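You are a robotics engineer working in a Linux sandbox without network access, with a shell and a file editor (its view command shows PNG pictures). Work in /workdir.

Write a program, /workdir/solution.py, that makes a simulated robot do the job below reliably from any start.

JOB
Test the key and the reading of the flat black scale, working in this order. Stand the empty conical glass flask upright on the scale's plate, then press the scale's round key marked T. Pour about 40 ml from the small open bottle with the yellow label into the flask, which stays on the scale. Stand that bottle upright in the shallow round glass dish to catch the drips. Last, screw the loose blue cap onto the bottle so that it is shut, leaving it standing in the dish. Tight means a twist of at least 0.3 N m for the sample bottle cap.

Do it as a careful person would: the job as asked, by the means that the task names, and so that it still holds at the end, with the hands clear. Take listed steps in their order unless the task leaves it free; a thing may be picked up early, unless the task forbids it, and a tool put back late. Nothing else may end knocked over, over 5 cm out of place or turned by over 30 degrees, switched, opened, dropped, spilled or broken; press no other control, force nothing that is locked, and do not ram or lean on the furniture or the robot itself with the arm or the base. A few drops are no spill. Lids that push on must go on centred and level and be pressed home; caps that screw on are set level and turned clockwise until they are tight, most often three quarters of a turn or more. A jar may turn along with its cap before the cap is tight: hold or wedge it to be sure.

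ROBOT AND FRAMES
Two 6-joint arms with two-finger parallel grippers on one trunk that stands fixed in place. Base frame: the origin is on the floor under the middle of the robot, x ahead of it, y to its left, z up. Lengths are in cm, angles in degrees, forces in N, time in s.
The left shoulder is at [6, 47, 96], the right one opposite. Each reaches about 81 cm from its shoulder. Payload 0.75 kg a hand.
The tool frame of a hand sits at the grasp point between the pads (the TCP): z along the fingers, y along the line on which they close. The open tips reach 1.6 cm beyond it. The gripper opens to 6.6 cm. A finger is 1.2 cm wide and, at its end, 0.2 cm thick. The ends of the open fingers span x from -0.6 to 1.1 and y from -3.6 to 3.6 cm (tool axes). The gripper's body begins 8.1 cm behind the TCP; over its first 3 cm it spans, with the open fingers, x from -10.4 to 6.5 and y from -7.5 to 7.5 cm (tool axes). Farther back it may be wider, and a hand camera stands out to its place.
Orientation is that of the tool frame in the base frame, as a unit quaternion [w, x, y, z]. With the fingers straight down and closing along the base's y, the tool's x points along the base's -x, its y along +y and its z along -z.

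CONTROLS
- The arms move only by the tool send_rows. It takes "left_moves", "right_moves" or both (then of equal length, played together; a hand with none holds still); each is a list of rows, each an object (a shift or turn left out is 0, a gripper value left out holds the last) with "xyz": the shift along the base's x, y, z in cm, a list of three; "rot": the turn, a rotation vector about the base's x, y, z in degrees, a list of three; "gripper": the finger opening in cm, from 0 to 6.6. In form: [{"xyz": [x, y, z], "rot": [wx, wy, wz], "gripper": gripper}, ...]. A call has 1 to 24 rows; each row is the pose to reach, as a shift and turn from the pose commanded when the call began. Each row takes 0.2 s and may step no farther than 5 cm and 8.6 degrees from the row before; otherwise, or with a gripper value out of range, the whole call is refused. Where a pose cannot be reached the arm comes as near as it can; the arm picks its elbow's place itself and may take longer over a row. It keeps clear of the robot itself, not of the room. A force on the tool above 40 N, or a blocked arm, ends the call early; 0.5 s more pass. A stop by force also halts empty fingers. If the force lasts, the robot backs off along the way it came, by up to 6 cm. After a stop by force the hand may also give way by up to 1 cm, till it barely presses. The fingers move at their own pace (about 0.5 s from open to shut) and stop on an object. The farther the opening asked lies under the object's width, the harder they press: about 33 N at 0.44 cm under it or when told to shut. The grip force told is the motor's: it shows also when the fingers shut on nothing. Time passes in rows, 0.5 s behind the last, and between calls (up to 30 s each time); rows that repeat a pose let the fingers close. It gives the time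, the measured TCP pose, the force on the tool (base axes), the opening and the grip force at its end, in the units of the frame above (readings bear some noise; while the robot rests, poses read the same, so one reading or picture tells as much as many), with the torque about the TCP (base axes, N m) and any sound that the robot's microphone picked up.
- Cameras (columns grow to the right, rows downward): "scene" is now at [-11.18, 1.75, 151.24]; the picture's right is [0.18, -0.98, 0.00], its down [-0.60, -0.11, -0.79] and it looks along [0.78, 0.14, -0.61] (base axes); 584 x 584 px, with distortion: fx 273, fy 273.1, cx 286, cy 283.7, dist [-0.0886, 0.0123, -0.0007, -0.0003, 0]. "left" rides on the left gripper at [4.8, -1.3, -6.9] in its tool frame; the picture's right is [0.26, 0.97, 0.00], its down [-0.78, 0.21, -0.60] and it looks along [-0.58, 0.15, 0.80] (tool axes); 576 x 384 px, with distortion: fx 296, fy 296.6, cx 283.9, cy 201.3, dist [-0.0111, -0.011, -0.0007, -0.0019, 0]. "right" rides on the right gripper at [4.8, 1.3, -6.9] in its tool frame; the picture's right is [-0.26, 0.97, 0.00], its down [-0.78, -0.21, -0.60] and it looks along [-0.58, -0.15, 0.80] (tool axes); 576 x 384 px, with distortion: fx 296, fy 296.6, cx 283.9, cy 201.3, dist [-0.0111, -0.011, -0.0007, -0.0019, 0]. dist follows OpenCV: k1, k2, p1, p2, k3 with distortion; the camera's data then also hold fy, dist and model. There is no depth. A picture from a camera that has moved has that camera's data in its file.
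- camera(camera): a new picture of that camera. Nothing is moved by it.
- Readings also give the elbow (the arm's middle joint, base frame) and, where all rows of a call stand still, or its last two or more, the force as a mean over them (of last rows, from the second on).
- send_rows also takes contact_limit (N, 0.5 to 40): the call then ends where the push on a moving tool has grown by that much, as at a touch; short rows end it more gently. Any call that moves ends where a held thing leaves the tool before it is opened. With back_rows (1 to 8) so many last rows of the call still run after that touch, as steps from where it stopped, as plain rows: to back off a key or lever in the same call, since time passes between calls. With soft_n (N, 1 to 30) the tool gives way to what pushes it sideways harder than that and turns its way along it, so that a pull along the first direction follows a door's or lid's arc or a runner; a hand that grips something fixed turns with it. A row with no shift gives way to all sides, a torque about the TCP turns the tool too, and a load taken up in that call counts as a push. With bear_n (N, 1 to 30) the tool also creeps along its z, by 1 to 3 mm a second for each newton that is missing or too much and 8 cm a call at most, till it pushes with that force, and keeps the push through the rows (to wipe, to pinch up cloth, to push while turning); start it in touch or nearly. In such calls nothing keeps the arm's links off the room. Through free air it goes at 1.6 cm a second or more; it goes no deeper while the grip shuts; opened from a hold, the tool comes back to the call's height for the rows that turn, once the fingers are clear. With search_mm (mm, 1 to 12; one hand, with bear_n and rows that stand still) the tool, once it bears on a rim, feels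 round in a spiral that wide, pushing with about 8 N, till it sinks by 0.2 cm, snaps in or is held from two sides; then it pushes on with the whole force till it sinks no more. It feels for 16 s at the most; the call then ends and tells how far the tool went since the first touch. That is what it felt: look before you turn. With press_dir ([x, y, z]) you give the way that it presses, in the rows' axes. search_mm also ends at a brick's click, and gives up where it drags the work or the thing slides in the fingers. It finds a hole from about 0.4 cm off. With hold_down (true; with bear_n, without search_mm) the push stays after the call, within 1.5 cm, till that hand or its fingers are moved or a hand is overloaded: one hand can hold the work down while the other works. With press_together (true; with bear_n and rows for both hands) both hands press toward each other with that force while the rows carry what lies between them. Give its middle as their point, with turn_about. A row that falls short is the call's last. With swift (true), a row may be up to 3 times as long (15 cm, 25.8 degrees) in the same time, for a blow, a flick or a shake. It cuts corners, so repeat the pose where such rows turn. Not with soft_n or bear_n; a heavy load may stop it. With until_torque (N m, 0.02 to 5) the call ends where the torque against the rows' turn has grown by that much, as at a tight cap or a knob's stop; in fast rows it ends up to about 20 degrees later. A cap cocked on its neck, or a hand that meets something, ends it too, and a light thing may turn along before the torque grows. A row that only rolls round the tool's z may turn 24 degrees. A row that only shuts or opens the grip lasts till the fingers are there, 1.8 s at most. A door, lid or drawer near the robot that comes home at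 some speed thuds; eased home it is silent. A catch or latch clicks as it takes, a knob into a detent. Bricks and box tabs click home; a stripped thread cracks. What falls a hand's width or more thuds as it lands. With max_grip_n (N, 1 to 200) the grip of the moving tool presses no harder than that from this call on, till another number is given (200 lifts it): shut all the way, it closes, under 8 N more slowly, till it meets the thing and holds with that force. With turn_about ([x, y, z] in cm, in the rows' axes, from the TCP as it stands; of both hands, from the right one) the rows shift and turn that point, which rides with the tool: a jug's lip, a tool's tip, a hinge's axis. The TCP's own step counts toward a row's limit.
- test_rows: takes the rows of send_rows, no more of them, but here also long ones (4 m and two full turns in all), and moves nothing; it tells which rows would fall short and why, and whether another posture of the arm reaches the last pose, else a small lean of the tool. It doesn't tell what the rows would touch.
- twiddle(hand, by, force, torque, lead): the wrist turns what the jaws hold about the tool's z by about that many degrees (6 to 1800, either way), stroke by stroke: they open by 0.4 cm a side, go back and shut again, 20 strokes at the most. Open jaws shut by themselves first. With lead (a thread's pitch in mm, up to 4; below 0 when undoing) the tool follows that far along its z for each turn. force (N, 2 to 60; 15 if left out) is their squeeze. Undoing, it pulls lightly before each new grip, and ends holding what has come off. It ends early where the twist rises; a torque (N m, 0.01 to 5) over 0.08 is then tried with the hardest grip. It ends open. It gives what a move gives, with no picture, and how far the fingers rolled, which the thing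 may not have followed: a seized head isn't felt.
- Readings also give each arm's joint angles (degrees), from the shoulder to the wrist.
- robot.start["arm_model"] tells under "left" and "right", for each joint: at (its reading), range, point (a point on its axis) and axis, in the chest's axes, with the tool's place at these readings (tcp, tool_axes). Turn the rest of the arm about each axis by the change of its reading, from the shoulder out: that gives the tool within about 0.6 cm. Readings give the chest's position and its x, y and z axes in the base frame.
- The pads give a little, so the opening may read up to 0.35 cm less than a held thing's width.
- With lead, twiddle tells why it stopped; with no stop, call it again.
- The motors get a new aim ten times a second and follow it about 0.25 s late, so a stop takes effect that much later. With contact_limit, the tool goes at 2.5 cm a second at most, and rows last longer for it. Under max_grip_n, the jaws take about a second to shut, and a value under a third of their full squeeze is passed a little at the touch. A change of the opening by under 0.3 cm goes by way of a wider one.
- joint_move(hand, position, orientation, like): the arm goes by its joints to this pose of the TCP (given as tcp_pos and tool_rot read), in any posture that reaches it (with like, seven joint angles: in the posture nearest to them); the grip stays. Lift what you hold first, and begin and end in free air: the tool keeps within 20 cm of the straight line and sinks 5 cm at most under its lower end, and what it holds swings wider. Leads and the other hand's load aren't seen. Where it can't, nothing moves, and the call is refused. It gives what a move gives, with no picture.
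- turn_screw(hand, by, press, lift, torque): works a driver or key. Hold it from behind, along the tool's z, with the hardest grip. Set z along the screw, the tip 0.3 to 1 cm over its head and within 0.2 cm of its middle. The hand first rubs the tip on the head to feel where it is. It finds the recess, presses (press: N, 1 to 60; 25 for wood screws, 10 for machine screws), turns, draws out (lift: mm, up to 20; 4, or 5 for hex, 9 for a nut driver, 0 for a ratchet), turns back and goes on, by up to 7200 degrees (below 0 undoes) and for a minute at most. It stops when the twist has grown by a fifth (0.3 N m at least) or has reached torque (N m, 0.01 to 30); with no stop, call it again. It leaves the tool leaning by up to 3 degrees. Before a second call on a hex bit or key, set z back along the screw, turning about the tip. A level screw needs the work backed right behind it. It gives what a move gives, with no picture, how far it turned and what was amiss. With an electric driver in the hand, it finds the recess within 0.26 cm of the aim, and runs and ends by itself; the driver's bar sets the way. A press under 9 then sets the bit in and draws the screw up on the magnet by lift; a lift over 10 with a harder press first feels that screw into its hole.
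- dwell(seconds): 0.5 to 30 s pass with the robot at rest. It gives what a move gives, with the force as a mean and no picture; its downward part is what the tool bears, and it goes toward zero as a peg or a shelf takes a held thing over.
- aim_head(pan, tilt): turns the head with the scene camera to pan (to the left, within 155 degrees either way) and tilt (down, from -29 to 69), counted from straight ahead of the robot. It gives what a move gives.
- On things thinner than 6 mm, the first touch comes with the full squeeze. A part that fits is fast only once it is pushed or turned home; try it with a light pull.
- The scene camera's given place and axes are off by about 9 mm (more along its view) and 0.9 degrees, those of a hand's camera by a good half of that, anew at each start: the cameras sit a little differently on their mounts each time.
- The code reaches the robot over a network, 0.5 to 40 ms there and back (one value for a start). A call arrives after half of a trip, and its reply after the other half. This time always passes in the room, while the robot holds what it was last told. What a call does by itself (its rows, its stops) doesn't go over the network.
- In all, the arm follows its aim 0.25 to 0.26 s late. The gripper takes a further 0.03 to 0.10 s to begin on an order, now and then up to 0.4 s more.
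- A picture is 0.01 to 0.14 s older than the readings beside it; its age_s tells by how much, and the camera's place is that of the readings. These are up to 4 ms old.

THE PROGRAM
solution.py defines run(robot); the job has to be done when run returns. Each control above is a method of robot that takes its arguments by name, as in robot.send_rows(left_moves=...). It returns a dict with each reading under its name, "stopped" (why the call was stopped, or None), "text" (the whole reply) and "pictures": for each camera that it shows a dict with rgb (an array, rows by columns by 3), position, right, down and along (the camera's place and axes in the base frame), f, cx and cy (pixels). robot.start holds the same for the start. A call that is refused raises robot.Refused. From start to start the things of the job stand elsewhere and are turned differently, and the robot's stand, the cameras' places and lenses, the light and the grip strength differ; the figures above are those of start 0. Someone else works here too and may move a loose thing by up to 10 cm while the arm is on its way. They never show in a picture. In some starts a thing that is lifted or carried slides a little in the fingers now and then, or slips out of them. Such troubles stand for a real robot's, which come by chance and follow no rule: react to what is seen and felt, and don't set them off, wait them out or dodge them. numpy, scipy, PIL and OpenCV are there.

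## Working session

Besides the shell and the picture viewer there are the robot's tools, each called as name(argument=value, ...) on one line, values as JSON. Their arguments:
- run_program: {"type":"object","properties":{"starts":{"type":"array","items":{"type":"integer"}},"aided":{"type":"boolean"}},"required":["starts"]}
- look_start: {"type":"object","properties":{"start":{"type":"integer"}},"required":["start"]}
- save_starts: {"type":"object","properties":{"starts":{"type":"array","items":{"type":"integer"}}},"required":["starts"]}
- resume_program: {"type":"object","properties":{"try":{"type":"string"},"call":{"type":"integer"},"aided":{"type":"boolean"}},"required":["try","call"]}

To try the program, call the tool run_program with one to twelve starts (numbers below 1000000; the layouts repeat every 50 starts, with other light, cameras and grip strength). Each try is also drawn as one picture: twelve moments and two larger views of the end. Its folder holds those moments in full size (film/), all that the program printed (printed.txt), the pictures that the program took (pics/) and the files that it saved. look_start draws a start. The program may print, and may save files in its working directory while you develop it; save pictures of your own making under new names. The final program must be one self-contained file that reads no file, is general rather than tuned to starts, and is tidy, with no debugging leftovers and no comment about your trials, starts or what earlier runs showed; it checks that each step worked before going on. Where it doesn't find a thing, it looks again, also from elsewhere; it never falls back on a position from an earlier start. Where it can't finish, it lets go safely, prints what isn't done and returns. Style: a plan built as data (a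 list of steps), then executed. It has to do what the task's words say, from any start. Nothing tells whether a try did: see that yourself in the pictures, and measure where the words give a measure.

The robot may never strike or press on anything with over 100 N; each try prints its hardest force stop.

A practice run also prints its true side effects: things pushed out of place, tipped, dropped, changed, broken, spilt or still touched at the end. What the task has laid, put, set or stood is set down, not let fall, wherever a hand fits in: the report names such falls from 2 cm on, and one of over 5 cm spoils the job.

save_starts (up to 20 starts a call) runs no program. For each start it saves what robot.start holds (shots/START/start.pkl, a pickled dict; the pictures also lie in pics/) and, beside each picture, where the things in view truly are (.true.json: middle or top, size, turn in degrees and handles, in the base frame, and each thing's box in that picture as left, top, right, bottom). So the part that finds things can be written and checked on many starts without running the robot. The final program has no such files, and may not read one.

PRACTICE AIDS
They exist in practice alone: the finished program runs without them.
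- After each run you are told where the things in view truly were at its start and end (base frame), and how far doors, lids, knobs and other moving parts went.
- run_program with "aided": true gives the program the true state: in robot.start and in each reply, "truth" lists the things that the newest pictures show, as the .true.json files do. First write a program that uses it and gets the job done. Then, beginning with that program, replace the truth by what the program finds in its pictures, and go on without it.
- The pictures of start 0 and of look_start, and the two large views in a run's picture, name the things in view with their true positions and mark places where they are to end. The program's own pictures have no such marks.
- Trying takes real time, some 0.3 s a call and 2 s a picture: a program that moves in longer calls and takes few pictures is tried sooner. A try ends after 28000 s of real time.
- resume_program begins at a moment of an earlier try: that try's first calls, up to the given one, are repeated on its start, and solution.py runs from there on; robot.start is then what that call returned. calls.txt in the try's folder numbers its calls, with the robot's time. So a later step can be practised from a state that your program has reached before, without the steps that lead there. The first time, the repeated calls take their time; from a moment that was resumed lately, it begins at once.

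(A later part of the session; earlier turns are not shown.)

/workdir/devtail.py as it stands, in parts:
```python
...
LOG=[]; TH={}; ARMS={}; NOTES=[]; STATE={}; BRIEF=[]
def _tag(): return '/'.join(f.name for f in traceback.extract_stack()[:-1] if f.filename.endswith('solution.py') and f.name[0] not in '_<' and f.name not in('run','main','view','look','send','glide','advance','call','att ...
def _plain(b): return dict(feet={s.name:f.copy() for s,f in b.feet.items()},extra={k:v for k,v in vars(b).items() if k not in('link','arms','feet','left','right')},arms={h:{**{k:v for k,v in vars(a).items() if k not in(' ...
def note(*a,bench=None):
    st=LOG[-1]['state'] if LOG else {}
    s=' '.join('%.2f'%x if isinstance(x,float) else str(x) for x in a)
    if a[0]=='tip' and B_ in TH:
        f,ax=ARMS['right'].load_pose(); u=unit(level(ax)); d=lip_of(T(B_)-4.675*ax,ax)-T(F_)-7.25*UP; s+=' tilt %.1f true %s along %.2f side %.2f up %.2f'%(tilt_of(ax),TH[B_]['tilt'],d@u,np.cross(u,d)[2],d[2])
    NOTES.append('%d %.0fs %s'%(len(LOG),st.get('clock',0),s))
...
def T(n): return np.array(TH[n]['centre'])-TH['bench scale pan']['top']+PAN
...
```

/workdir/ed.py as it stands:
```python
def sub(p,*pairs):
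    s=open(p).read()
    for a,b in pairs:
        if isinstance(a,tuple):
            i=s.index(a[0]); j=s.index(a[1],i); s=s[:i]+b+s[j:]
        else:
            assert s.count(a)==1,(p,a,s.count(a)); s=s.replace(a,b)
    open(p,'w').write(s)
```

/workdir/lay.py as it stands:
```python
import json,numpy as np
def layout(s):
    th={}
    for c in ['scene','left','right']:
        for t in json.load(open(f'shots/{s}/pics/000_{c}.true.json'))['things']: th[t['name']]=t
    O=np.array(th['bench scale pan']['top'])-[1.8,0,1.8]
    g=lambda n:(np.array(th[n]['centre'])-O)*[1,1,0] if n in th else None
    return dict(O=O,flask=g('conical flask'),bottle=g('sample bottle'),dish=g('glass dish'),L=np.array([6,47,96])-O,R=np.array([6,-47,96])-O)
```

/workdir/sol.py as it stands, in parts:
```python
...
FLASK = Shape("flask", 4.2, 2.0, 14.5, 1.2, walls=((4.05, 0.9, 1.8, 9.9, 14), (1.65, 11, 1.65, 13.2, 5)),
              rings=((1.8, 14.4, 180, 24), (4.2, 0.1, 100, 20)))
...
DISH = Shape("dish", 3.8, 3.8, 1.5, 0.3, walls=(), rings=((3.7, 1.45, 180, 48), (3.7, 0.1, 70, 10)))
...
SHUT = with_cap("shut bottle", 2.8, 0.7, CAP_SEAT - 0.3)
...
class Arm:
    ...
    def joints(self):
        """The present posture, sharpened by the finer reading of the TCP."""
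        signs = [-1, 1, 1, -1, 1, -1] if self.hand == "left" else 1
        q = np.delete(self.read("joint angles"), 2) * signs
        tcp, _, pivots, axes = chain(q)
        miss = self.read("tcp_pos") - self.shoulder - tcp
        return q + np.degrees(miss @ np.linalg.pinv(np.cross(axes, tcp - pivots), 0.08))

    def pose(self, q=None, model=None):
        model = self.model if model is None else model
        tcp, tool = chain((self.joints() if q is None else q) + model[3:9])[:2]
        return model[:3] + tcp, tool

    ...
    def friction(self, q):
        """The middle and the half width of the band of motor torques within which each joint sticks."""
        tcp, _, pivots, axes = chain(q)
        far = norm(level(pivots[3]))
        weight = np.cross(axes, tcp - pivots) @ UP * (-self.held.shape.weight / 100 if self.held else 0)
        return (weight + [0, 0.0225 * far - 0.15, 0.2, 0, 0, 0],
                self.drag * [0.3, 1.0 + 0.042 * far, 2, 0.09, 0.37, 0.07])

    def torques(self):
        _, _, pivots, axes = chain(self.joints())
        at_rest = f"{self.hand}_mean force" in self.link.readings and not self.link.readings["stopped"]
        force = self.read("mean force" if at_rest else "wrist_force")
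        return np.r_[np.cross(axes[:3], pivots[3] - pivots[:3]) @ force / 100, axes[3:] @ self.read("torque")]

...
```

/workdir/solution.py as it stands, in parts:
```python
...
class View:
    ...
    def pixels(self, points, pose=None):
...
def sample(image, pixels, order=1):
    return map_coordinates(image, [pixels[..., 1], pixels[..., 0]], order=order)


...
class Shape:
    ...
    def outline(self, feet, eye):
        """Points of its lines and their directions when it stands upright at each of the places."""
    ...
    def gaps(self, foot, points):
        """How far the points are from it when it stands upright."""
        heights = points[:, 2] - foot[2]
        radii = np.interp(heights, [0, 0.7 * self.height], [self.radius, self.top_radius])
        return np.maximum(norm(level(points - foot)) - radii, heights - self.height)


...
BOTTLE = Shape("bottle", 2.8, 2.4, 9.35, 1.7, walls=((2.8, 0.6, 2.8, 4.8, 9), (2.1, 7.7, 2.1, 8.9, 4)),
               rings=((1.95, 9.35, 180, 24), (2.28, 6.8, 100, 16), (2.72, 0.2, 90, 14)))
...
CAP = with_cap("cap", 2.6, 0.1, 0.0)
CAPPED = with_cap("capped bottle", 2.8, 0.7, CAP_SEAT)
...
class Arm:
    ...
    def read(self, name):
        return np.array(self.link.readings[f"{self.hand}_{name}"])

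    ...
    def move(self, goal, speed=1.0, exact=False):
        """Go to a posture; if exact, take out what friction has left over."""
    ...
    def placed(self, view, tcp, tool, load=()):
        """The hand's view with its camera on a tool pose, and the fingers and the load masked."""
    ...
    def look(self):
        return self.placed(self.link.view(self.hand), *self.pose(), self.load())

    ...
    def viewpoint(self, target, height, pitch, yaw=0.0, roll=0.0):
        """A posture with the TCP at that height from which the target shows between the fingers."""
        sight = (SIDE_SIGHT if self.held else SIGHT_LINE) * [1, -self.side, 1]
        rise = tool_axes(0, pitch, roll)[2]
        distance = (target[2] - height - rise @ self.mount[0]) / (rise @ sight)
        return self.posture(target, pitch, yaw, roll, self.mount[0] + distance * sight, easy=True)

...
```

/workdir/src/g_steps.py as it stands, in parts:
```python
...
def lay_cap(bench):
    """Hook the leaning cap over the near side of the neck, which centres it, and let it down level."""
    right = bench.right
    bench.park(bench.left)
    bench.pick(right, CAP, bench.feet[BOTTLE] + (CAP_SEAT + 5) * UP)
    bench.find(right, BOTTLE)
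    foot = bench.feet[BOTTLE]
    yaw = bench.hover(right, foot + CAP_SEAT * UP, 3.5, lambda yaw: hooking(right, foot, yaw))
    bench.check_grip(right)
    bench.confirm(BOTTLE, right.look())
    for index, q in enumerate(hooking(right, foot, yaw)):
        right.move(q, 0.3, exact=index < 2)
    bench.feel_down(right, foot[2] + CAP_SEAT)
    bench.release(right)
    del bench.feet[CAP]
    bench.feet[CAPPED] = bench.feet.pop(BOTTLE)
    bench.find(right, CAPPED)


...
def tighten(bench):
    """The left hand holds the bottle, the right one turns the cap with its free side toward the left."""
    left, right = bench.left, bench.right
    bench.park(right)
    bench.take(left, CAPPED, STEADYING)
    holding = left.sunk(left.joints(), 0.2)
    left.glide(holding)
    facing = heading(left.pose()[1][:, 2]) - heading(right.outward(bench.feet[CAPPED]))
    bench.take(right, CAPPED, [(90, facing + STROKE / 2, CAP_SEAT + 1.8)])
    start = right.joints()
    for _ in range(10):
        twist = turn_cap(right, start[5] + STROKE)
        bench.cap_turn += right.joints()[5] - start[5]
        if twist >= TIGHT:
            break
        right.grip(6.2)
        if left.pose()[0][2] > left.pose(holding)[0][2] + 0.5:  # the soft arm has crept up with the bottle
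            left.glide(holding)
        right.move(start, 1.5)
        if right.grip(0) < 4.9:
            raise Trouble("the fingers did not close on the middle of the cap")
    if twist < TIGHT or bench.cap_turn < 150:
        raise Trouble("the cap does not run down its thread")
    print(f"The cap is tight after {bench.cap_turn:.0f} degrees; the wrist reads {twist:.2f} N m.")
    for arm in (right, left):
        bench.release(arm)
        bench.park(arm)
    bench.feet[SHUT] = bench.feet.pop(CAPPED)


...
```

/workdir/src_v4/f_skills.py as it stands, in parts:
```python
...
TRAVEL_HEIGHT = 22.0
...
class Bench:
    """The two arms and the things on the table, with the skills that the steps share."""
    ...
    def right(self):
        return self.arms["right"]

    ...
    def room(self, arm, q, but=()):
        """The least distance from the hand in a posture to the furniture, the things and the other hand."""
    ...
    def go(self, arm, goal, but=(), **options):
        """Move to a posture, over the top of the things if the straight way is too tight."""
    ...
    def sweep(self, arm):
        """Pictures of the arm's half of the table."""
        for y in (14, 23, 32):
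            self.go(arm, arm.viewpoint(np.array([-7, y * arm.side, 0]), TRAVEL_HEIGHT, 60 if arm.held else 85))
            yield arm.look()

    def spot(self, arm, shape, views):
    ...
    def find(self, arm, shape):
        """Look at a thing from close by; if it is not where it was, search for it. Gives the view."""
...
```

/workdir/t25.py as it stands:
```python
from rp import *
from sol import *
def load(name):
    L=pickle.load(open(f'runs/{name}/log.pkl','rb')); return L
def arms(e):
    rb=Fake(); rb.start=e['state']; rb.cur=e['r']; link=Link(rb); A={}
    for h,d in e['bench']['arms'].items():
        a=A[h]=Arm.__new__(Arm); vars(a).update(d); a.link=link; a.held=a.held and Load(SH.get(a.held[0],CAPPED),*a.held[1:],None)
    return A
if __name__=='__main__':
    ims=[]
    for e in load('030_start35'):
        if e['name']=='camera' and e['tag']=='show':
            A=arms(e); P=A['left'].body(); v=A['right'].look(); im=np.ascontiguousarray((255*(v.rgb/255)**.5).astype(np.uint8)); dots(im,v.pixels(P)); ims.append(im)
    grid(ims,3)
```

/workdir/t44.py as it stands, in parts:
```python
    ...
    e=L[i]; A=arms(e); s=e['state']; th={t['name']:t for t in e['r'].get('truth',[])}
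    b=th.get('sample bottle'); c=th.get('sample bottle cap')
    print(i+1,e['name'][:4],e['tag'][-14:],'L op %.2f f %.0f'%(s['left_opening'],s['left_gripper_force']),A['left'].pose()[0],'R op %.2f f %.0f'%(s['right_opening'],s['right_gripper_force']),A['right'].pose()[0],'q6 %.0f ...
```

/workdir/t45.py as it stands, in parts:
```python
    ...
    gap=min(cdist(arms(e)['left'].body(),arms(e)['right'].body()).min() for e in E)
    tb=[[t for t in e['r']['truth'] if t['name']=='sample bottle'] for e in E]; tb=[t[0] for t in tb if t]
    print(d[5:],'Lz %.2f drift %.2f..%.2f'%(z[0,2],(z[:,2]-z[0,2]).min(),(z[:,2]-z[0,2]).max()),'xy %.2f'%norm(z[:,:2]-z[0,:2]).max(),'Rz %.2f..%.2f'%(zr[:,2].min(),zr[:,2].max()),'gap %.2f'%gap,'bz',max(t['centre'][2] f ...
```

```bash
cd /workdir && cat > t46.py <<'E'
from t25 import *
L=load(sys.argv[1]); n=0
for i,e in enumerate(L):
    if not e['tag'].startswith('tighten') or e['state']['right_opening']>6.4 and n==0: continue
    n+=1
    if n>int(sys.argv[2]): break
    a=arms(e)['right']; s=e['state']; th={t['name']:t for t in e['r'].get('truth',[])}
    b=th.get('sample bottle'); c=th.get('sample bottle cap')
    print(i+1,e['tag'][-10:],'op %.2f'%s['right_opening'],a.pose()[0],'q6 %.0f'%a.joints()[5],a.torques()[[1,2,5]], b and c and (np.subtract(c['centre'],b['centre']),c['tilt'],b['centre'][2]))
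print(a.joints(),a.friction(a.joints()))
E
python3 t46.py 039_start69 16; python3 t46.py 039_start57 22; python3 t46.py 038_start66 16
```

```text
253 /take/grip op 5.10 [-14.81 -14.28  10.7 ] q6 48 [ 3.72  0.09 -0.01] (array([0. , 0. , 4.3]), 0, 95.1)
254 ok_at_load op 5.10 [-14.81 -14.28  10.7 ] q6 48 [ 3.72  0.09 -0.01] (array([0. , 0. , 4.3]), 0, 95.1)
255 n_cap/play op 5.10 [-14.81 -14.31  10.81] q6 68 [-0.39 -0.04 -0.05] (array([0. , 0. , 4.4]), 0, 95.1)
256 n_cap/play op 5.10 [-14.81 -14.26  10.85] q6 87 [ 1.61 -0.29 -0.03] (array([0. , 0.1, 4.5]), 1, 95.1)
257 n_cap/play op 5.10 [-14.82 -14.27  10.98] q6 107 [ 0.59  1.6  -0.03] (array([0. , 0.1, 4.6]), 1, 95.1)
258 n_cap/play op 5.10 [-14.82 -14.27  10.99] q6 127 [ 0.44 -0.22 -0.  ] (array([0.1, 0.1, 4.6]), 1, 95.1)
259 ghten/grip op 6.19 [-14.81 -14.28  11.  ] q6 127 [ 0.37  0.26 -0.03] (array([0. , 0. , 4.2]), 0, 95.1)
260 ghten/play op 6.19 [-14.8  -14.35  10.38] q6 48 [-1.37  0.27  0.02] (array([0. , 0. , 4.2]), 0, 95.1)
261 ghten/grip op 5.07 [-14.83 -14.3   10.38] q6 48 [-1.67 -1.75 -0.  ] (array([0. , 0. , 4.2]), 0, 95.1)
262 n_cap/play op 5.07 [-14.9  -14.34  10.39] q6 67 [ 1.56  1.47 -0.12] (array([0. , 0. , 4.3]), 0, 95.1)
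263 n_cap/play op 5.07 [-14.92 -14.35  10.38] q6 84 [ 0.26 -0.02 -0.14] (array([0. , 0.1, 4.3]), 0, 95.1)
264 n_cap/play op 5.07 [-14.94 -14.36  10.36] q6 100 [ 2.13  0.01 -0.12] (array([0. , 0.1, 4.2]), 0, 95.1)
265 n_cap/play op 5.07 [-14.94 -14.35  10.35] q6 117 [ 0.4   2.24 -0.1 ] (array([0. , 0.1, 4.2]), 0, 95.1)
266 n_cap/play op 5.07 [-14.88 -14.31  10.3 ] q6 128 [-0.2  -1.99 -0.08] (array([0. , 0. , 4.2]), 0, 95.1)
267 ghten/grip op 6.19 [-14.86 -14.29  10.28] q6 128 [-0.18 -1.32  0.04] (array([0. , 0. , 4.2]), 0, 95.1)
268 ghten/play op 6.19 [-14.9  -14.37  11.08] q6 48 [3.14 1.13 0.04] (array([0. , 0. , 4.2]), 0, 95.1)
[38.59 14.66 79.84  2.   86.75 47.7 ] (array([0.  , 0.82, 0.2 , 0.  , 0.  , 0.  ]), array([0.42, 2.84, 1.6 , 0.07, 0.25, 0.08]))
229 /take/grip op 5.01 [-15.9  -15.55  10.52] q6 62 [-3.94  0.58 -0.03] (array([ 0. , -0.1,  4.2]), 0, 95.1)
230 ok_at_load op 5.01 [-15.9  -15.55  10.52] q6 62 [-3.94  0.58 -0.03] (array([ 0. , -0.1,  4.2]), 0, 95.1)
231 n_cap/play op 5.01 [-15.86 -15.56  10.55] q6 82 [ 0.33  0.24 -0.11] (array([0. , 0. , 4.3]), 0, 95.1)
232 n_cap/play op 5.01 [-15.93 -15.59  10.59] q6 100 [ 1.56  1.51 -0.1 ] (array([0. , 0. , 4.2]), 1, 95.2)
233 n_cap/play op 5.01 [-15.97 -15.63  10.63] q6 118 [ 0.33  3.1  -0.07] (array([0. , 0. , 4.2]), 1, 95.2)
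234 n_cap/play op 5.01 [-16.   -15.58  10.59] q6 138 [ 1.11 -0.42 -0.11] (array([0. , 0. , 4.2]), 1, 95.2)
235 n_cap/play op 5.01 [-15.98 -15.57  10.57] q6 142 [ 1.28 -0.14 -0.07] (array([-0.1,  0. ,  4.2]), 1, 95.2)
236 ghten/grip op 6.21 [-16.01 -15.55  10.53] q6 142 [ 0.44 -1.11  0.03] (array([0. , 0. , 4.2]), 1, 95.1)
237 ghten/play op 6.21 [-15.78 -15.51  11.27] q6 63 [0.24 2.47 0.02] (array([0. , 0. , 4.2]), 0, 95.1)
238 ghten/grip op 5.04 [-15.77 -15.5   11.28] q6 63 [0.54 0.37 0.03] (array([0. , 0. , 4.2]), 0, 95.1)
239 n_cap/play op 5.04 [-15.76 -15.53  11.29] q6 82 [ 0.23  1.8  -0.09] (array([0.1, 0. , 4.2]), 1, 95.1)
240 n_cap/play op 5.04 [-15.69 -15.51  11.26] q6 100 [ 1.07 -0.01 -0.12] (array([0.1, 0.1, 4.1]), 1, 95.1)
241 n_cap/play op 5.04 [-15.68 -15.52  11.25] q6 117 [-0.37  0.18 -0.05] (array([0.1, 0.1, 4.1]), 1, 95.1)
242 n_cap/play op 5.04 [-15.67 -15.53  11.24] q6 138 [ 1.99 -0.03 -0.12] (array([0.1, 0. , 4.1]), 1, 95.1)
243 n_cap/play op 5.04 [-15.68 -15.5   11.24] q6 142 [-1.15  0.02 -0.12] (array([0.1, 0. , 4.1]), 1, 95.1)
244 ghten/grip op 6.24 [-15.67 -15.49  11.21] q6 143 [ 0.11 -1.87  0.02] (array([0. , 0. , 4.1]), 0, 95.1)
245 ghten/play op 6.24 [-15.85 -15.44  10.74] q6 62 [-1.4   0.38  0.04] (array([0. , 0. , 4.1]), 0, 95.1)
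246 ghten/grip op 5.07 [-15.85 -15.45  10.73] q6 62 [-1.87 -1.02  0.01] (array([0. , 0. , 4.1]), 0, 95.1)
247 n_cap/play op 5.07 [-15.94 -15.48  10.76] q6 82 [ 1.9   0.98 -0.1 ] (array([0. , 0. , 4.1]), 1, 95.1)
248 n_cap/play op 5.07 [-15.95 -15.46  10.73] q6 100 [ 0.29 -1.74 -0.11] (array([0. , 0.1, 4.1]), 1, 95.1)
249 n_cap/play op 5.06 [-15.99 -15.5   10.77] q6 117 [ 2.61  4.55 -0.11] (array([0. , 0.1, 4. ]), 1, 95.2)
250 n_cap/play op 5.06 [-15.87 -15.42  10.69] q6 134 [-1.66 -2.41 -0.1 ] (array([0.1, 0. , 4. ]), 1, 95.1)
[ 52.4   19.93  72.76   1.8   88.45 134.4 ] (array([0.  , 0.88, 0.2 , 0.  , 0.  , 0.  ]), array([0.45, 2.92, 1.89, 0.07, 0.25, 0.06]))
253 /take/grip op 5.08 [-10.87 -13.04  10.54] q6 41 [-2.41 -0.86  0.01] (array([-0.1,  0. ,  4.2]), 0, 95.1)
254 ok_at_load op 5.08 [-10.87 -13.04  10.54] q6 41 [-2.41 -0.86  0.01] (array([-0.1,  0. ,  4.2]), 0, 95.1)
255 n_cap/play op 5.08 [-10.8  -13.06  10.55] q6 61 [ 1.18  1.83 -0.11] (array([0. , 0. , 4.2]), 0, 95.1)
256 n_cap/play op 5.08 [-10.8  -13.09  10.51] q6 79 [ 0.31 -1.61 -0.11] (array([0. , 0. , 4.2]), 0, 95.1)
257 n_cap/play op 5.08 [-10.81 -13.11  10.51] q6 96 [ 1.85  0.32 -0.06] (array([0. , 0. , 4.2]), 0, 95.1)
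258 n_cap/play op 5.08 [-10.81 -13.11  10.46] q6 116 [ 0.38 -0.11 -0.07] (array([-0.1,  0. ,  4.2]), 0, 95.1)
259 n_cap/play op 5.08 [-10.82 -13.11  10.46] q6 121 [ 2.06  1.53 -0.11] (array([-0.1,  0. ,  4.2]), 0, 95.1)
260 ghten/grip op 6.18 [-10.83 -13.11  10.45] q6 121 [-0.14 -0.62  0.03] (array([0. , 0. , 4.2]), 0, 95.1)
261 ghten/play op 6.18 [-10.81 -13.15  11.03] q6 42 [-1.51  2.39  0.04] (array([0. , 0. , 4.2]), 0, 95.1)
262 ghten/grip op 5.09 [-10.82 -13.08  11.09] q6 42 [-3.56  0.78 -0.01] (array([0. , 0. , 4.2]), 0, 95.1)
263 n_cap/play op 5.09 [-10.79 -13.04  11.1 ] q6 61 [ 1.08  0.61 -0.11] (array([0. , 0. , 4.2]), 0, 95.1)
264 n_cap/play op 5.09 [-10.82 -13.03  11.11] q6 79 [ 1.94 -0.04 -0.08] (array([0. , 0. , 4.2]), 0, 95.1)
265 n_cap/play op 5.09 [-10.89 -13.08  11.11] q6 98 [-0.05  1.53 -0.09] (array([0. , 0.1, 4.1]), 0, 95.2)
266 n_cap/play op 5.09 [-10.84 -13.    11.09] q6 116 [ 1.   -0.15 -0.08] (array([-0.1,  0. ,  4.1]), 1, 95.2)
267 n_cap/play op 5.09 [-10.86 -12.99  11.09] q6 122 [ 1.82  0.26 -0.11] (array([0. , 0. , 4.1]), 1, 95.2)
268 ghten/grip op 6.19 [-10.88 -12.98  11.07] q6 122 [ 0.26 -1.17  0.03] (array([-0.1,  0. ,  4.1]), 1, 95.1)
[ 37.77  23.05  67.42   0.19  90.14 121.6 ] (array([0.  , 0.91, 0.2 , 0.  , 0.  , 0.  ]), array([0.43, 2.65, 1.64, 0.04, 0.29, 0.05]))
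```

```bash
cd /workdir && grep -h " moved " runs/03[2-9]*/notes.txt | awk '{print $4,$5}' | sort | uniq -c; grep " moved " runs/03[4-9]*/notes.txt | grep -v "flask" | head -40; grep -n "note(\|gaps = \[\]\|gaps.append\|tw\b" src/*.py; python3 -m pyflakes --version; python3 -m pycodestyle --version; cat dry.py | head -70
```

```text
     13 conical flask
    160 glass dish
    177 sample bottle
runs/034_start12/notes.txt:240 371s   moved sample bottle [-1.7  3.6  0.2] 1
runs/034_start12/notes.txt:240 371s   moved glass dish [-1.1  3.2  0. ] 0
runs/034_start12/notes.txt:241 374s   moved sample bottle [-1.9  3.6 -0.3] 0
runs/034_start12/notes.txt:241 374s   moved glass dish [-1.8  3.7  0. ] 0
runs/034_start12/notes.txt:242 376s   moved sample bottle [-1.8  3.3  0. ] 0
runs/034_start12/notes.txt:242 376s   moved glass dish [-1.8  3.3  0. ] 0
runs/034_start12/notes.txt:340 552s   moved sample bottle [ 2.  -3.4  0.6] 1
runs/034_start12/notes.txt:340 552s   moved glass dish [ 1.6 -2.6  0. ] 0
runs/034_start12/notes.txt:341 554s   moved sample bottle [ 1.8 -3.2 -0.1] 2
runs/034_start12/notes.txt:341 554s   moved glass dish [ 1.9 -3.2  0.4] 6
runs/034_start12/notes.txt:342 556s   moved sample bottle [ 2.  -3.7  0. ] 1
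runs/034_start12/notes.txt:342 556s   moved glass dish [ 2.  -3.7  0.1] 7
runs/034_start21/notes.txt:240 366s   moved sample bottle [-0.7  2.5  0. ] 0
runs/034_start21/notes.txt:240 366s   moved glass dish [-0.5  2.2  0. ] 0
runs/034_start21/notes.txt:241 368s   moved sample bottle [-0.7  2.4  0. ] 1
runs/034_start21/notes.txt:241 368s   moved glass dish [-0.6  2.5  0. ] 0
runs/034_start21/notes.txt:334 537s   moved sample bottle [ 0.7 -2.3  0. ] 0
runs/034_start21/notes.txt:334 537s   moved glass dish [ 0.7 -2.3  0.1] 0
runs/034_start21/notes.txt:335 539s   moved sample bottle [ 0.7 -2.4  0. ] 0
runs/034_start21/notes.txt:335 539s   moved glass dish [ 0.8 -2.4 -0.1] 0
runs/034_start27/notes.txt:248 374s   moved sample bottle [-3.5  1.3  0. ] 1
runs/034_start27/notes.txt:248 374s   moved glass dish [-2.4  1.3  0. ] 0
runs/034_start27/notes.txt:249 376s   moved sample bottle [-3.8  1.8  0. ] 0
runs/034_start27/notes.txt:249 376s   moved glass dish [-3.8  1.8  0. ] 0
runs/034_start27/notes.txt:250 378s   moved sample bottle [-3.4  1.4  0. ] 1
runs/034_start27/notes.txt:250 378s   moved glass dish [-3.5  1.4  0. ] 0
runs/034_start27/notes.txt:330 528s   moved sample bottle [-0.1  0.  -1.7] 0
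runs/034_start27/notes.txt:330 528s   moved sample bottle cap [-0.1  0.  -1.7] 0
runs/034_start27/notes.txt:351 565s   moved sample bottle [ 3.7 -1.5  0. ] 0
runs/034_start27/notes.txt:351 565s   moved glass dish [ 2.9 -1.2  0. ] 0
runs/034_start27/notes.txt:352 568s   moved sample bottle [ 3.3 -1.7  0. ] 0
runs/034_start27/notes.txt:352 568s   moved glass dish [ 3.3 -1.6  0. ] 0
runs/034_start27/notes.txt:353 570s   moved sample bottle [ 3.9 -1.9  0. ] 0
runs/034_start27/notes.txt:353 570s   moved glass dish [ 3.9 -1.8  0. ] 0
runs/034_start34/notes.txt:246 369s   moved sample bottle [-1.6  2.6  0. ] 0
runs/034_start34/notes.txt:246 369s   moved glass dish [-0.8  1.8  0. ] 0
runs/034_start34/notes.txt:247 370s   moved sample bottle [-1.7  3.3  0. ] 1
runs/034_start34/notes.txt:247 370s   moved glass dish [-1.6  3.4  0. ] 0
runs/034_start34/notes.txt:248 372s   moved sample bottle [-1.6  2.8  0. ] 1
runs/034_start34/notes.txt:248 372s   moved glass dish [-1.6  2.7  0. ] 0
src/a_head.py:19:def note(*a,**k): pass
src/c_view_display.py:35:    note("  read", int(likeness.argmax()), np.sort(likeness)[-2:])
src/e_arm.py:53:        note("  fit", self.shape.name, float(likeness[index]), best)
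src/e_arm.py:318:                gaps.append(weight @ np.r_[place - seen_place, rotation_vector(axes @ seen_axes.T)])
src/f_skills.py:77:        if room < 2.6: note("room", arm.hand, np.array(option), room)
src/f_skills.py:87:            note("detour", min(rooms))
src/f_skills.py:214:        gaps = []
src/f_skills.py:221:            gaps.append((gap, gap - asked))
src/f_skills.py:222:        note("down", *np.array(gaps).T.round(1))
src/g_steps.py:40:    note("sightings", len(arm.sightings), arm.model - arm.nominal)
src/g_steps.py:180:            note("tip", DRY_TILT + bench.extra_tilt, right.joints())
src/g_steps.py:281:    note("spot", spot - bench.feet[CAPPED])
src/g_steps.py:298:    tw = []
src/g_steps.py:304:        tw.append(twist)
src/g_steps.py:305:    note("  twists", np.array(tw))
src/h_plan.py:30:        note("STEP", action.__name__)
src/h_plan.py:37:            note("TROUBLE", trouble)
"""kinematic dry run over the seen layouts: perfect arm, perfect sight"""
from rp import *
from lay import layout
import sol,traceback
from sol import *
start=pickle.load(open('shots/0/start.pkl','rb'))
_dash=sol.dash
def dry(s,seed=0,verbose=False):
    l=layout(s); rng=np.random.default_rng(seed*100+s); l['cap']=np.array([-16.5,-5,0]); what=''
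    if os.environ.get('MIX'):
        l['O']=layout(int(rng.integers(40)))['O']; what=str(l['O'][:2])
    if os.environ.get('MOVE'):
        RAD=dict(flask=4.2,bottle=2.8,dish=3.8,cap=2.6)
        while True:
            k=rng.choice(list(RAD)); p=l[k]+about_z(rng.uniform(0,360))[0]*rng.uniform(4,10)
            if -21+RAD[k]<p[0]<9.5-RAD[k] and norm(np.maximum(abs(p[:2])-SCALE_HALF,0))>RAD[k]+1 and all(norm(p-l[j])>RAD[j]+RAD[k]+1.5 for j in RAD if j!=k): break
        l[k]=p; what+=' %s %s'%(k,p[:2].round(1))
    what+=' b%s d%s'%(l['bottle'][:2].round(1),l['dish'][:2].round(1)); out=[]; S=dict(n=0,rows=0,minroom=(9,),q3=99,q5=99,low=(9,))
    rb=Fake(); rb.start=dict(start); rb.camera=lambda camera:dict(pictures=start['pictures']); rb.dwell=lambda seconds:{}
    b=Bench(rb); sol.note=lambda *a,**k: out.append(' '.join('%.1f'%x if isinstance(x,float) else str(x) for x in a)) if a[0] in os.environ.get('N','spot,TROUBLE').split(',') or a[0]=='room' and 0<a[3]<0.8 else None
    class A(Arm):
        q=None; op=6.6; floor=None
        def joints(s): return Arm.joints(s) if s.q is None else s.q.copy()
        def read(s,n): return s.op if n=='opening' else Arm.read(s,n)
        def grip(s,o):
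            s.op=o
            if o==0:
                p=s.pose()[0]
                for sh,f in b.feet.items():
                    if sh is not DISH and norm(level(f-p))<2 and p[2]<f[2]+sh.height+.5: s.op=3.2 if sh is FLASK else 5.2
            return s.op
        def torques(s): return np.array([0,0,0,0,0,-.6*(b.cap_turn>300)])
        def look(s): return None
        def look_at_load(s): return None
        def send(s,rows,**k): return dict(stopped=None)
        def glide(s,goal,speed=1,**k):
            Arm.glide(s,goal,speed); S['n']+=1; tag=[f.name for f in traceback.extract_stack() if f.filename.endswith('sol.py')]
            for q in np.linspace(s.joints(),goal,6):
                S['q3']=min(S['q3'],q[2]); S['q5']=min(S['q5'],q[4]); S['w']=(tag[:3],q.round()) if q[4]==S['q5'] else S.get('w'); S['low']=min(S['low'],(round(s.body(q)[:len(HAND_BODY),2].min(),1),tag[0]))
                if 'go' in tag or 'turn_cap' in tag or tag[:2]==['tighten','release']: S['minroom']=min(S['minroom'],(round(b.room(s,q,() if 'go' in tag else (CAPPED,DISH)),1),*tag[:2],str(q.round())))
                if s.holds(BOTTLE) and 'tip' not in tag and tilt_of(s.load_pose(q)[1])>64.5 and tag[0]!="pour": out.append('TILT'+str(tag))
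            s.q=np.array(goal,float); return dict(stopped=None,heard='click')
    for h in('left','right'):
        a=b.arms[h]=A(b.link,h,l['O'],0); a.model[3:9]+=rng.normal(0,[.7,.3,.3,2,2,2])*(seed>0)
        for height,pitch,yaw,roll in SCALE_VIEWS: a.move(a.viewpoint(np.array([-5,0,SCALE_TOP]),height,pitch,-a.side*yaw,-a.side*roll))
        list(b.sweep(a))
    b.feet={FLASK:l['flask'],BOTTLE:l['bottle'],DISH:l['dish'],CAP:np.array([-16.5,-5,0])}
    if l['flask'] is None or l['bottle'] is None: return print(s,'n/a')
    b.locate_near=lambda shape,views,foot,reach:(b.grounded(shape,foot[None])[0],.5)
    def fd(arm,floor): arm.move(arm.sunk(arm.joints(),arm.load_pose()[0][2]-floor)); return 0
    b.feel_down=fd; Load.follow=lambda s,v:(0,0); S['m']=0
    def rd(v):
        if b.right.holds(BOTTLE): S['m']=max(S['m'],int((tilt_of(b.right.load_pose()[1])-68)*3.1))
        return S['m']
    sol.read_display=lambda v:S['m']; sol.dash=lambda a,m,t:(_dash(a,m,t),S.update(m=int((t-73.6)*3.2)),[out.append('lip %s'%(lip_of(*a.load_pose(q))-m).round(1)) for q in np.linspace(a.joints(),pouring(a,m,t,a.joints(),[3,4,5]),3) if t>82 and 'lip' in os.environ.get('N','')]); sol.print=lambda *a:None
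    try:
        for _,st,*ar in PLAN[5:]: st(b,*ar)
    except Exception as e: out.append('FAIL '+'/'.join(f.name for f in traceback.extract_tb(e.__traceback__)[1:])+' '+str(e))
    if out or S['q5']<12 or S['q3']<30 or S['minroom'][0]<.5: print(s,what,'q3 %.0f q5 %.0f'%(S['q3'],S['q5']),*S['minroom'][:3],S['w'] if S['q5']<12 else '','|',' | '.join(out).replace('np.float64',''),flush=True)
if __name__=='__main__':
    from multiprocessing import Pool
    seed=int(sys.argv[2]) if len(sys.argv)>2 else 0
    with Pool(8) as p: p.starmap(dry,[(s,seed) for s in eval(f'np.r_[{sys.argv[1]}]')])
python3.13: No module named pyflakes
python3.13: No module named pycodestyle
```

```bash
cd /workdir && python3 - <<'E'
from ed import sub
sub('src/g_steps.py',
("        right.move(start, 1.5)\n","        right.move(start, 1.5, exact=True)\n"),
("""    bench.feet[CAPPED] = bench.feet.pop(BOTTLE)
    bench.find(right, CAPPED)
""","""    bench.feet[CAPPED] = foot
    bench.find(right, CAPPED)
    del bench.feet[BOTTLE]
"""),
("    tw = []\n",""),("        tw.append(twist)\n",""),('    note("  twists", np.array(tw))\n',''))
sub('src/f_skills.py',
("        gaps = []\n",""),("            gaps.append((gap, gap - asked))\n",""),('        note("down", *np.array(gaps).T.round(1))\n','        note("down", float(gap))\n'),
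("for y in (14, 23, 32):","for y in (5, 14, 23, 32):"))
E
cat > final.sh <<'E'
#!/bin/sh
cd /workdir; cat src/[a-z]_*.py | grep -v 'note(' | python3 -c "
import sys,re
s=sys.stdin.read()
s=re.sub(r'\n+# -----', '\n\n\n# -----', s); s=re.sub(r'\n{4,}','\n\n\n',s)
open('solution.py','w').write(s.rstrip()+'\n')"
E
chmod +x final.sh
./build.sh devtail.py; cat > t47.py <<'E'
from t25 import *
for d in sorted(glob.glob('runs/03[89]*')):
    L=load(d[5:]); e=[e for e in L if e['name']=='camera' and e['tag'].startswith('survey')][0]; a=arms(e)['right']; v0=a.look(); out=[]
    for y in (-3,1,5,14,23,32):
        q=a.viewpoint(np.array([-7,-y,0]),22,85); v=a.placed(v0,*a.pose(q)); P=CAP.outline(np.array([[-16.5,-5,0]]),v.place)[0]
        out.append(sample(v.free,v.pixels(P),0).mean())
        if y==5: t=a.pose(q)[0]
    print(d[5:],np.array(out),t)
E
python3 t47.py
```

```text
038_start0 [1.   1.   0.94 0.   0.3  0.24] [-21.7  -18.83  22.  ]
038_start55 [1.  1.  1.  0.5 0.  0. ] [-20.81 -21.41  22.  ]
038_start56 [1.   1.   1.   0.26 0.   0.  ] [-20.78 -21.43  22.  ]
038_start66 [1.   1.   1.   0.66 0.38 0.26] [-18.41 -12.31  22.  ]
038_start69 [1.   1.   1.   0.8  0.66 0.48] [-18.51 -12.25  22.  ]
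038_start71 [0.9  0.78 1.   0.72 0.46 0.42] [-14.8  -11.07  22.  ]
038_start74 [1.   1.   0.94 0.56 0.   0.  ] [-16.38 -15.43  22.  ]
038_start75 [0.76 0.64 1.   0.54 0.   0.14] [-14.87 -11.01  22.  ]
038_start80 [1.   0.94 1.   0.72 0.5  0.56] [-14.94 -10.9   22.  ]
038_start85 [0.54 0.58 1.   0.78 0.7  0.3 ] [-15.74  -9.55  22.  ]
038_start86 [1.   1.   1.   0.34 0.4  0.32] [-22.03 -19.06  22.  ]
038_start87 [1.   1.   1.   0.24 0.   0.42] [-28.33 -22.17  22.  ]
039_start52 [1.   1.   1.   0.58 0.4  0.28] [-22.07 -19.07  22.  ]
039_start53 [1.   1.   0.94 0.44 0.   0.  ] [-17.05 -16.06  22.  ]
039_start54 [1.   1.   1.   0.56 0.3  0.24] [-17.48 -13.6   22.  ]
039_start56 [1.   1.   1.   0.26 0.   0.  ] [-20.8  -21.44  22.  ]
039_start57 [1.   1.   0.72 0.4  0.   0.  ] [-19.25 -17.34  22.  ]
039_start58 [1.  1.  1.  0.5 0.  0. ] [-14.8  -11.55  22.  ]
039_start59 [1.   1.   1.   0.72 0.5  0.42] [-17.47 -13.54  22.  ]
039_start60 [1.   1.   0.94 0.58 0.   0.  ] [-16.66 -15.64  22.  ]
039_start61 [1.   1.   0.88 0.34 0.   0.  ] [-19.32 -17.57  22.  ]
039_start62 [1.   1.   1.   0.   0.28 0.2 ] [-23.23 -17.43  22.  ]
039_start69 [1.   1.   1.   0.8  0.66 0.46] [-18.5  -12.23  22.  ]
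039_start89 [1.   1.   0.8  0.42 0.   0.  ] [-18.81 -17.11  22.  ]
```

```bash
cd /workdir && python3 - <<'E'
from ed import sub
sub('src/f_skills.py',
("""            self.go(arm, arm.viewpoint(np.array([-7, y * arm.side, 0]), TRAVEL_HEIGHT, 60 if arm.held else 85))
            yield arm.look()
""","""            q = arm.viewpoint(np.array([-7, y * arm.side, 0]), TRAVEL_HEIGHT, 60 if arm.held else 85)
            if self.room(arm, q) > 1:
                self.go(arm, q)
                yield arm.look()
"""))
E
./build.sh devtail.py; cat > t48.py <<'E'
from t25 import *
SHP={s.name:s for s in(FLASK,BOTTLE,DISH,CAP,CAPPED,SHUT)}
R={}
for d in sorted(glob.glob('runs/03[89]*')):
    L=load(d[5:])
    for tag,h in (('survey','right'),('stand_flask','left'),('pour/pick','right'),('stand_bottle/find','right'),('lay_cap/pick','right')):
        E=[e for e in L if e['tag'].startswith(tag)]
        if not E: continue
        e=E[0]; b=Bench.__new__(Bench); b.arms=arms(e); b.feet={SHP[k]:v for k,v in e['bench']['feet'].items()}; a=b.arms[h]
        R.setdefault(tag,[]).append([b.room(a,a.viewpoint(np.array([-7,y*a.side,0]),22,60 if a.held else 85)) for y in (5,14,23,32)])
for k,v in R.items(): print(k,np.min(v,0),np.median(v,0))
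E
python3 t48.py; N=TROUBLE python3 dry.py 0:40 2 2>&1 | tail
```

```text
survey [18.56 18.56 18.56 19.34] [18.56 18.56 18.56 21.75]
stand_flask [5.86 5.86 5.92 8.23] [12.15  9.4  10.7   9.81]
pour/pick [ 7.81 11.01 11.01 11.52] [10.32 14.43 16.41 18.86]
stand_bottle/find [ 5.52 10.36 15.67 15.67] [11.41 15.02 15.94 15.9 ]
lay_cap/pick [10.61 10.61 10.61 10.61] [10.61 10.61 10.61 10.61]
```

```bash
cd /workdir && python3 - <<'E'
from ed import sub
sub('src/f_skills.py',
("""            q = arm.viewpoint(np.array([-7, y * arm.side, 0]), TRAVEL_HEIGHT, 60 if arm.held else 85)
            if self.room(arm, q) > 1:
                self.go(arm, q)
                yield arm.look()
""","""            self.go(arm, arm.viewpoint(np.array([-7, y * arm.side, 0]), TRAVEL_HEIGHT, 60 if arm.held else 85))
            yield arm.look()
"""))
E
./build.sh devtail.py
```

```text
(no output)
```

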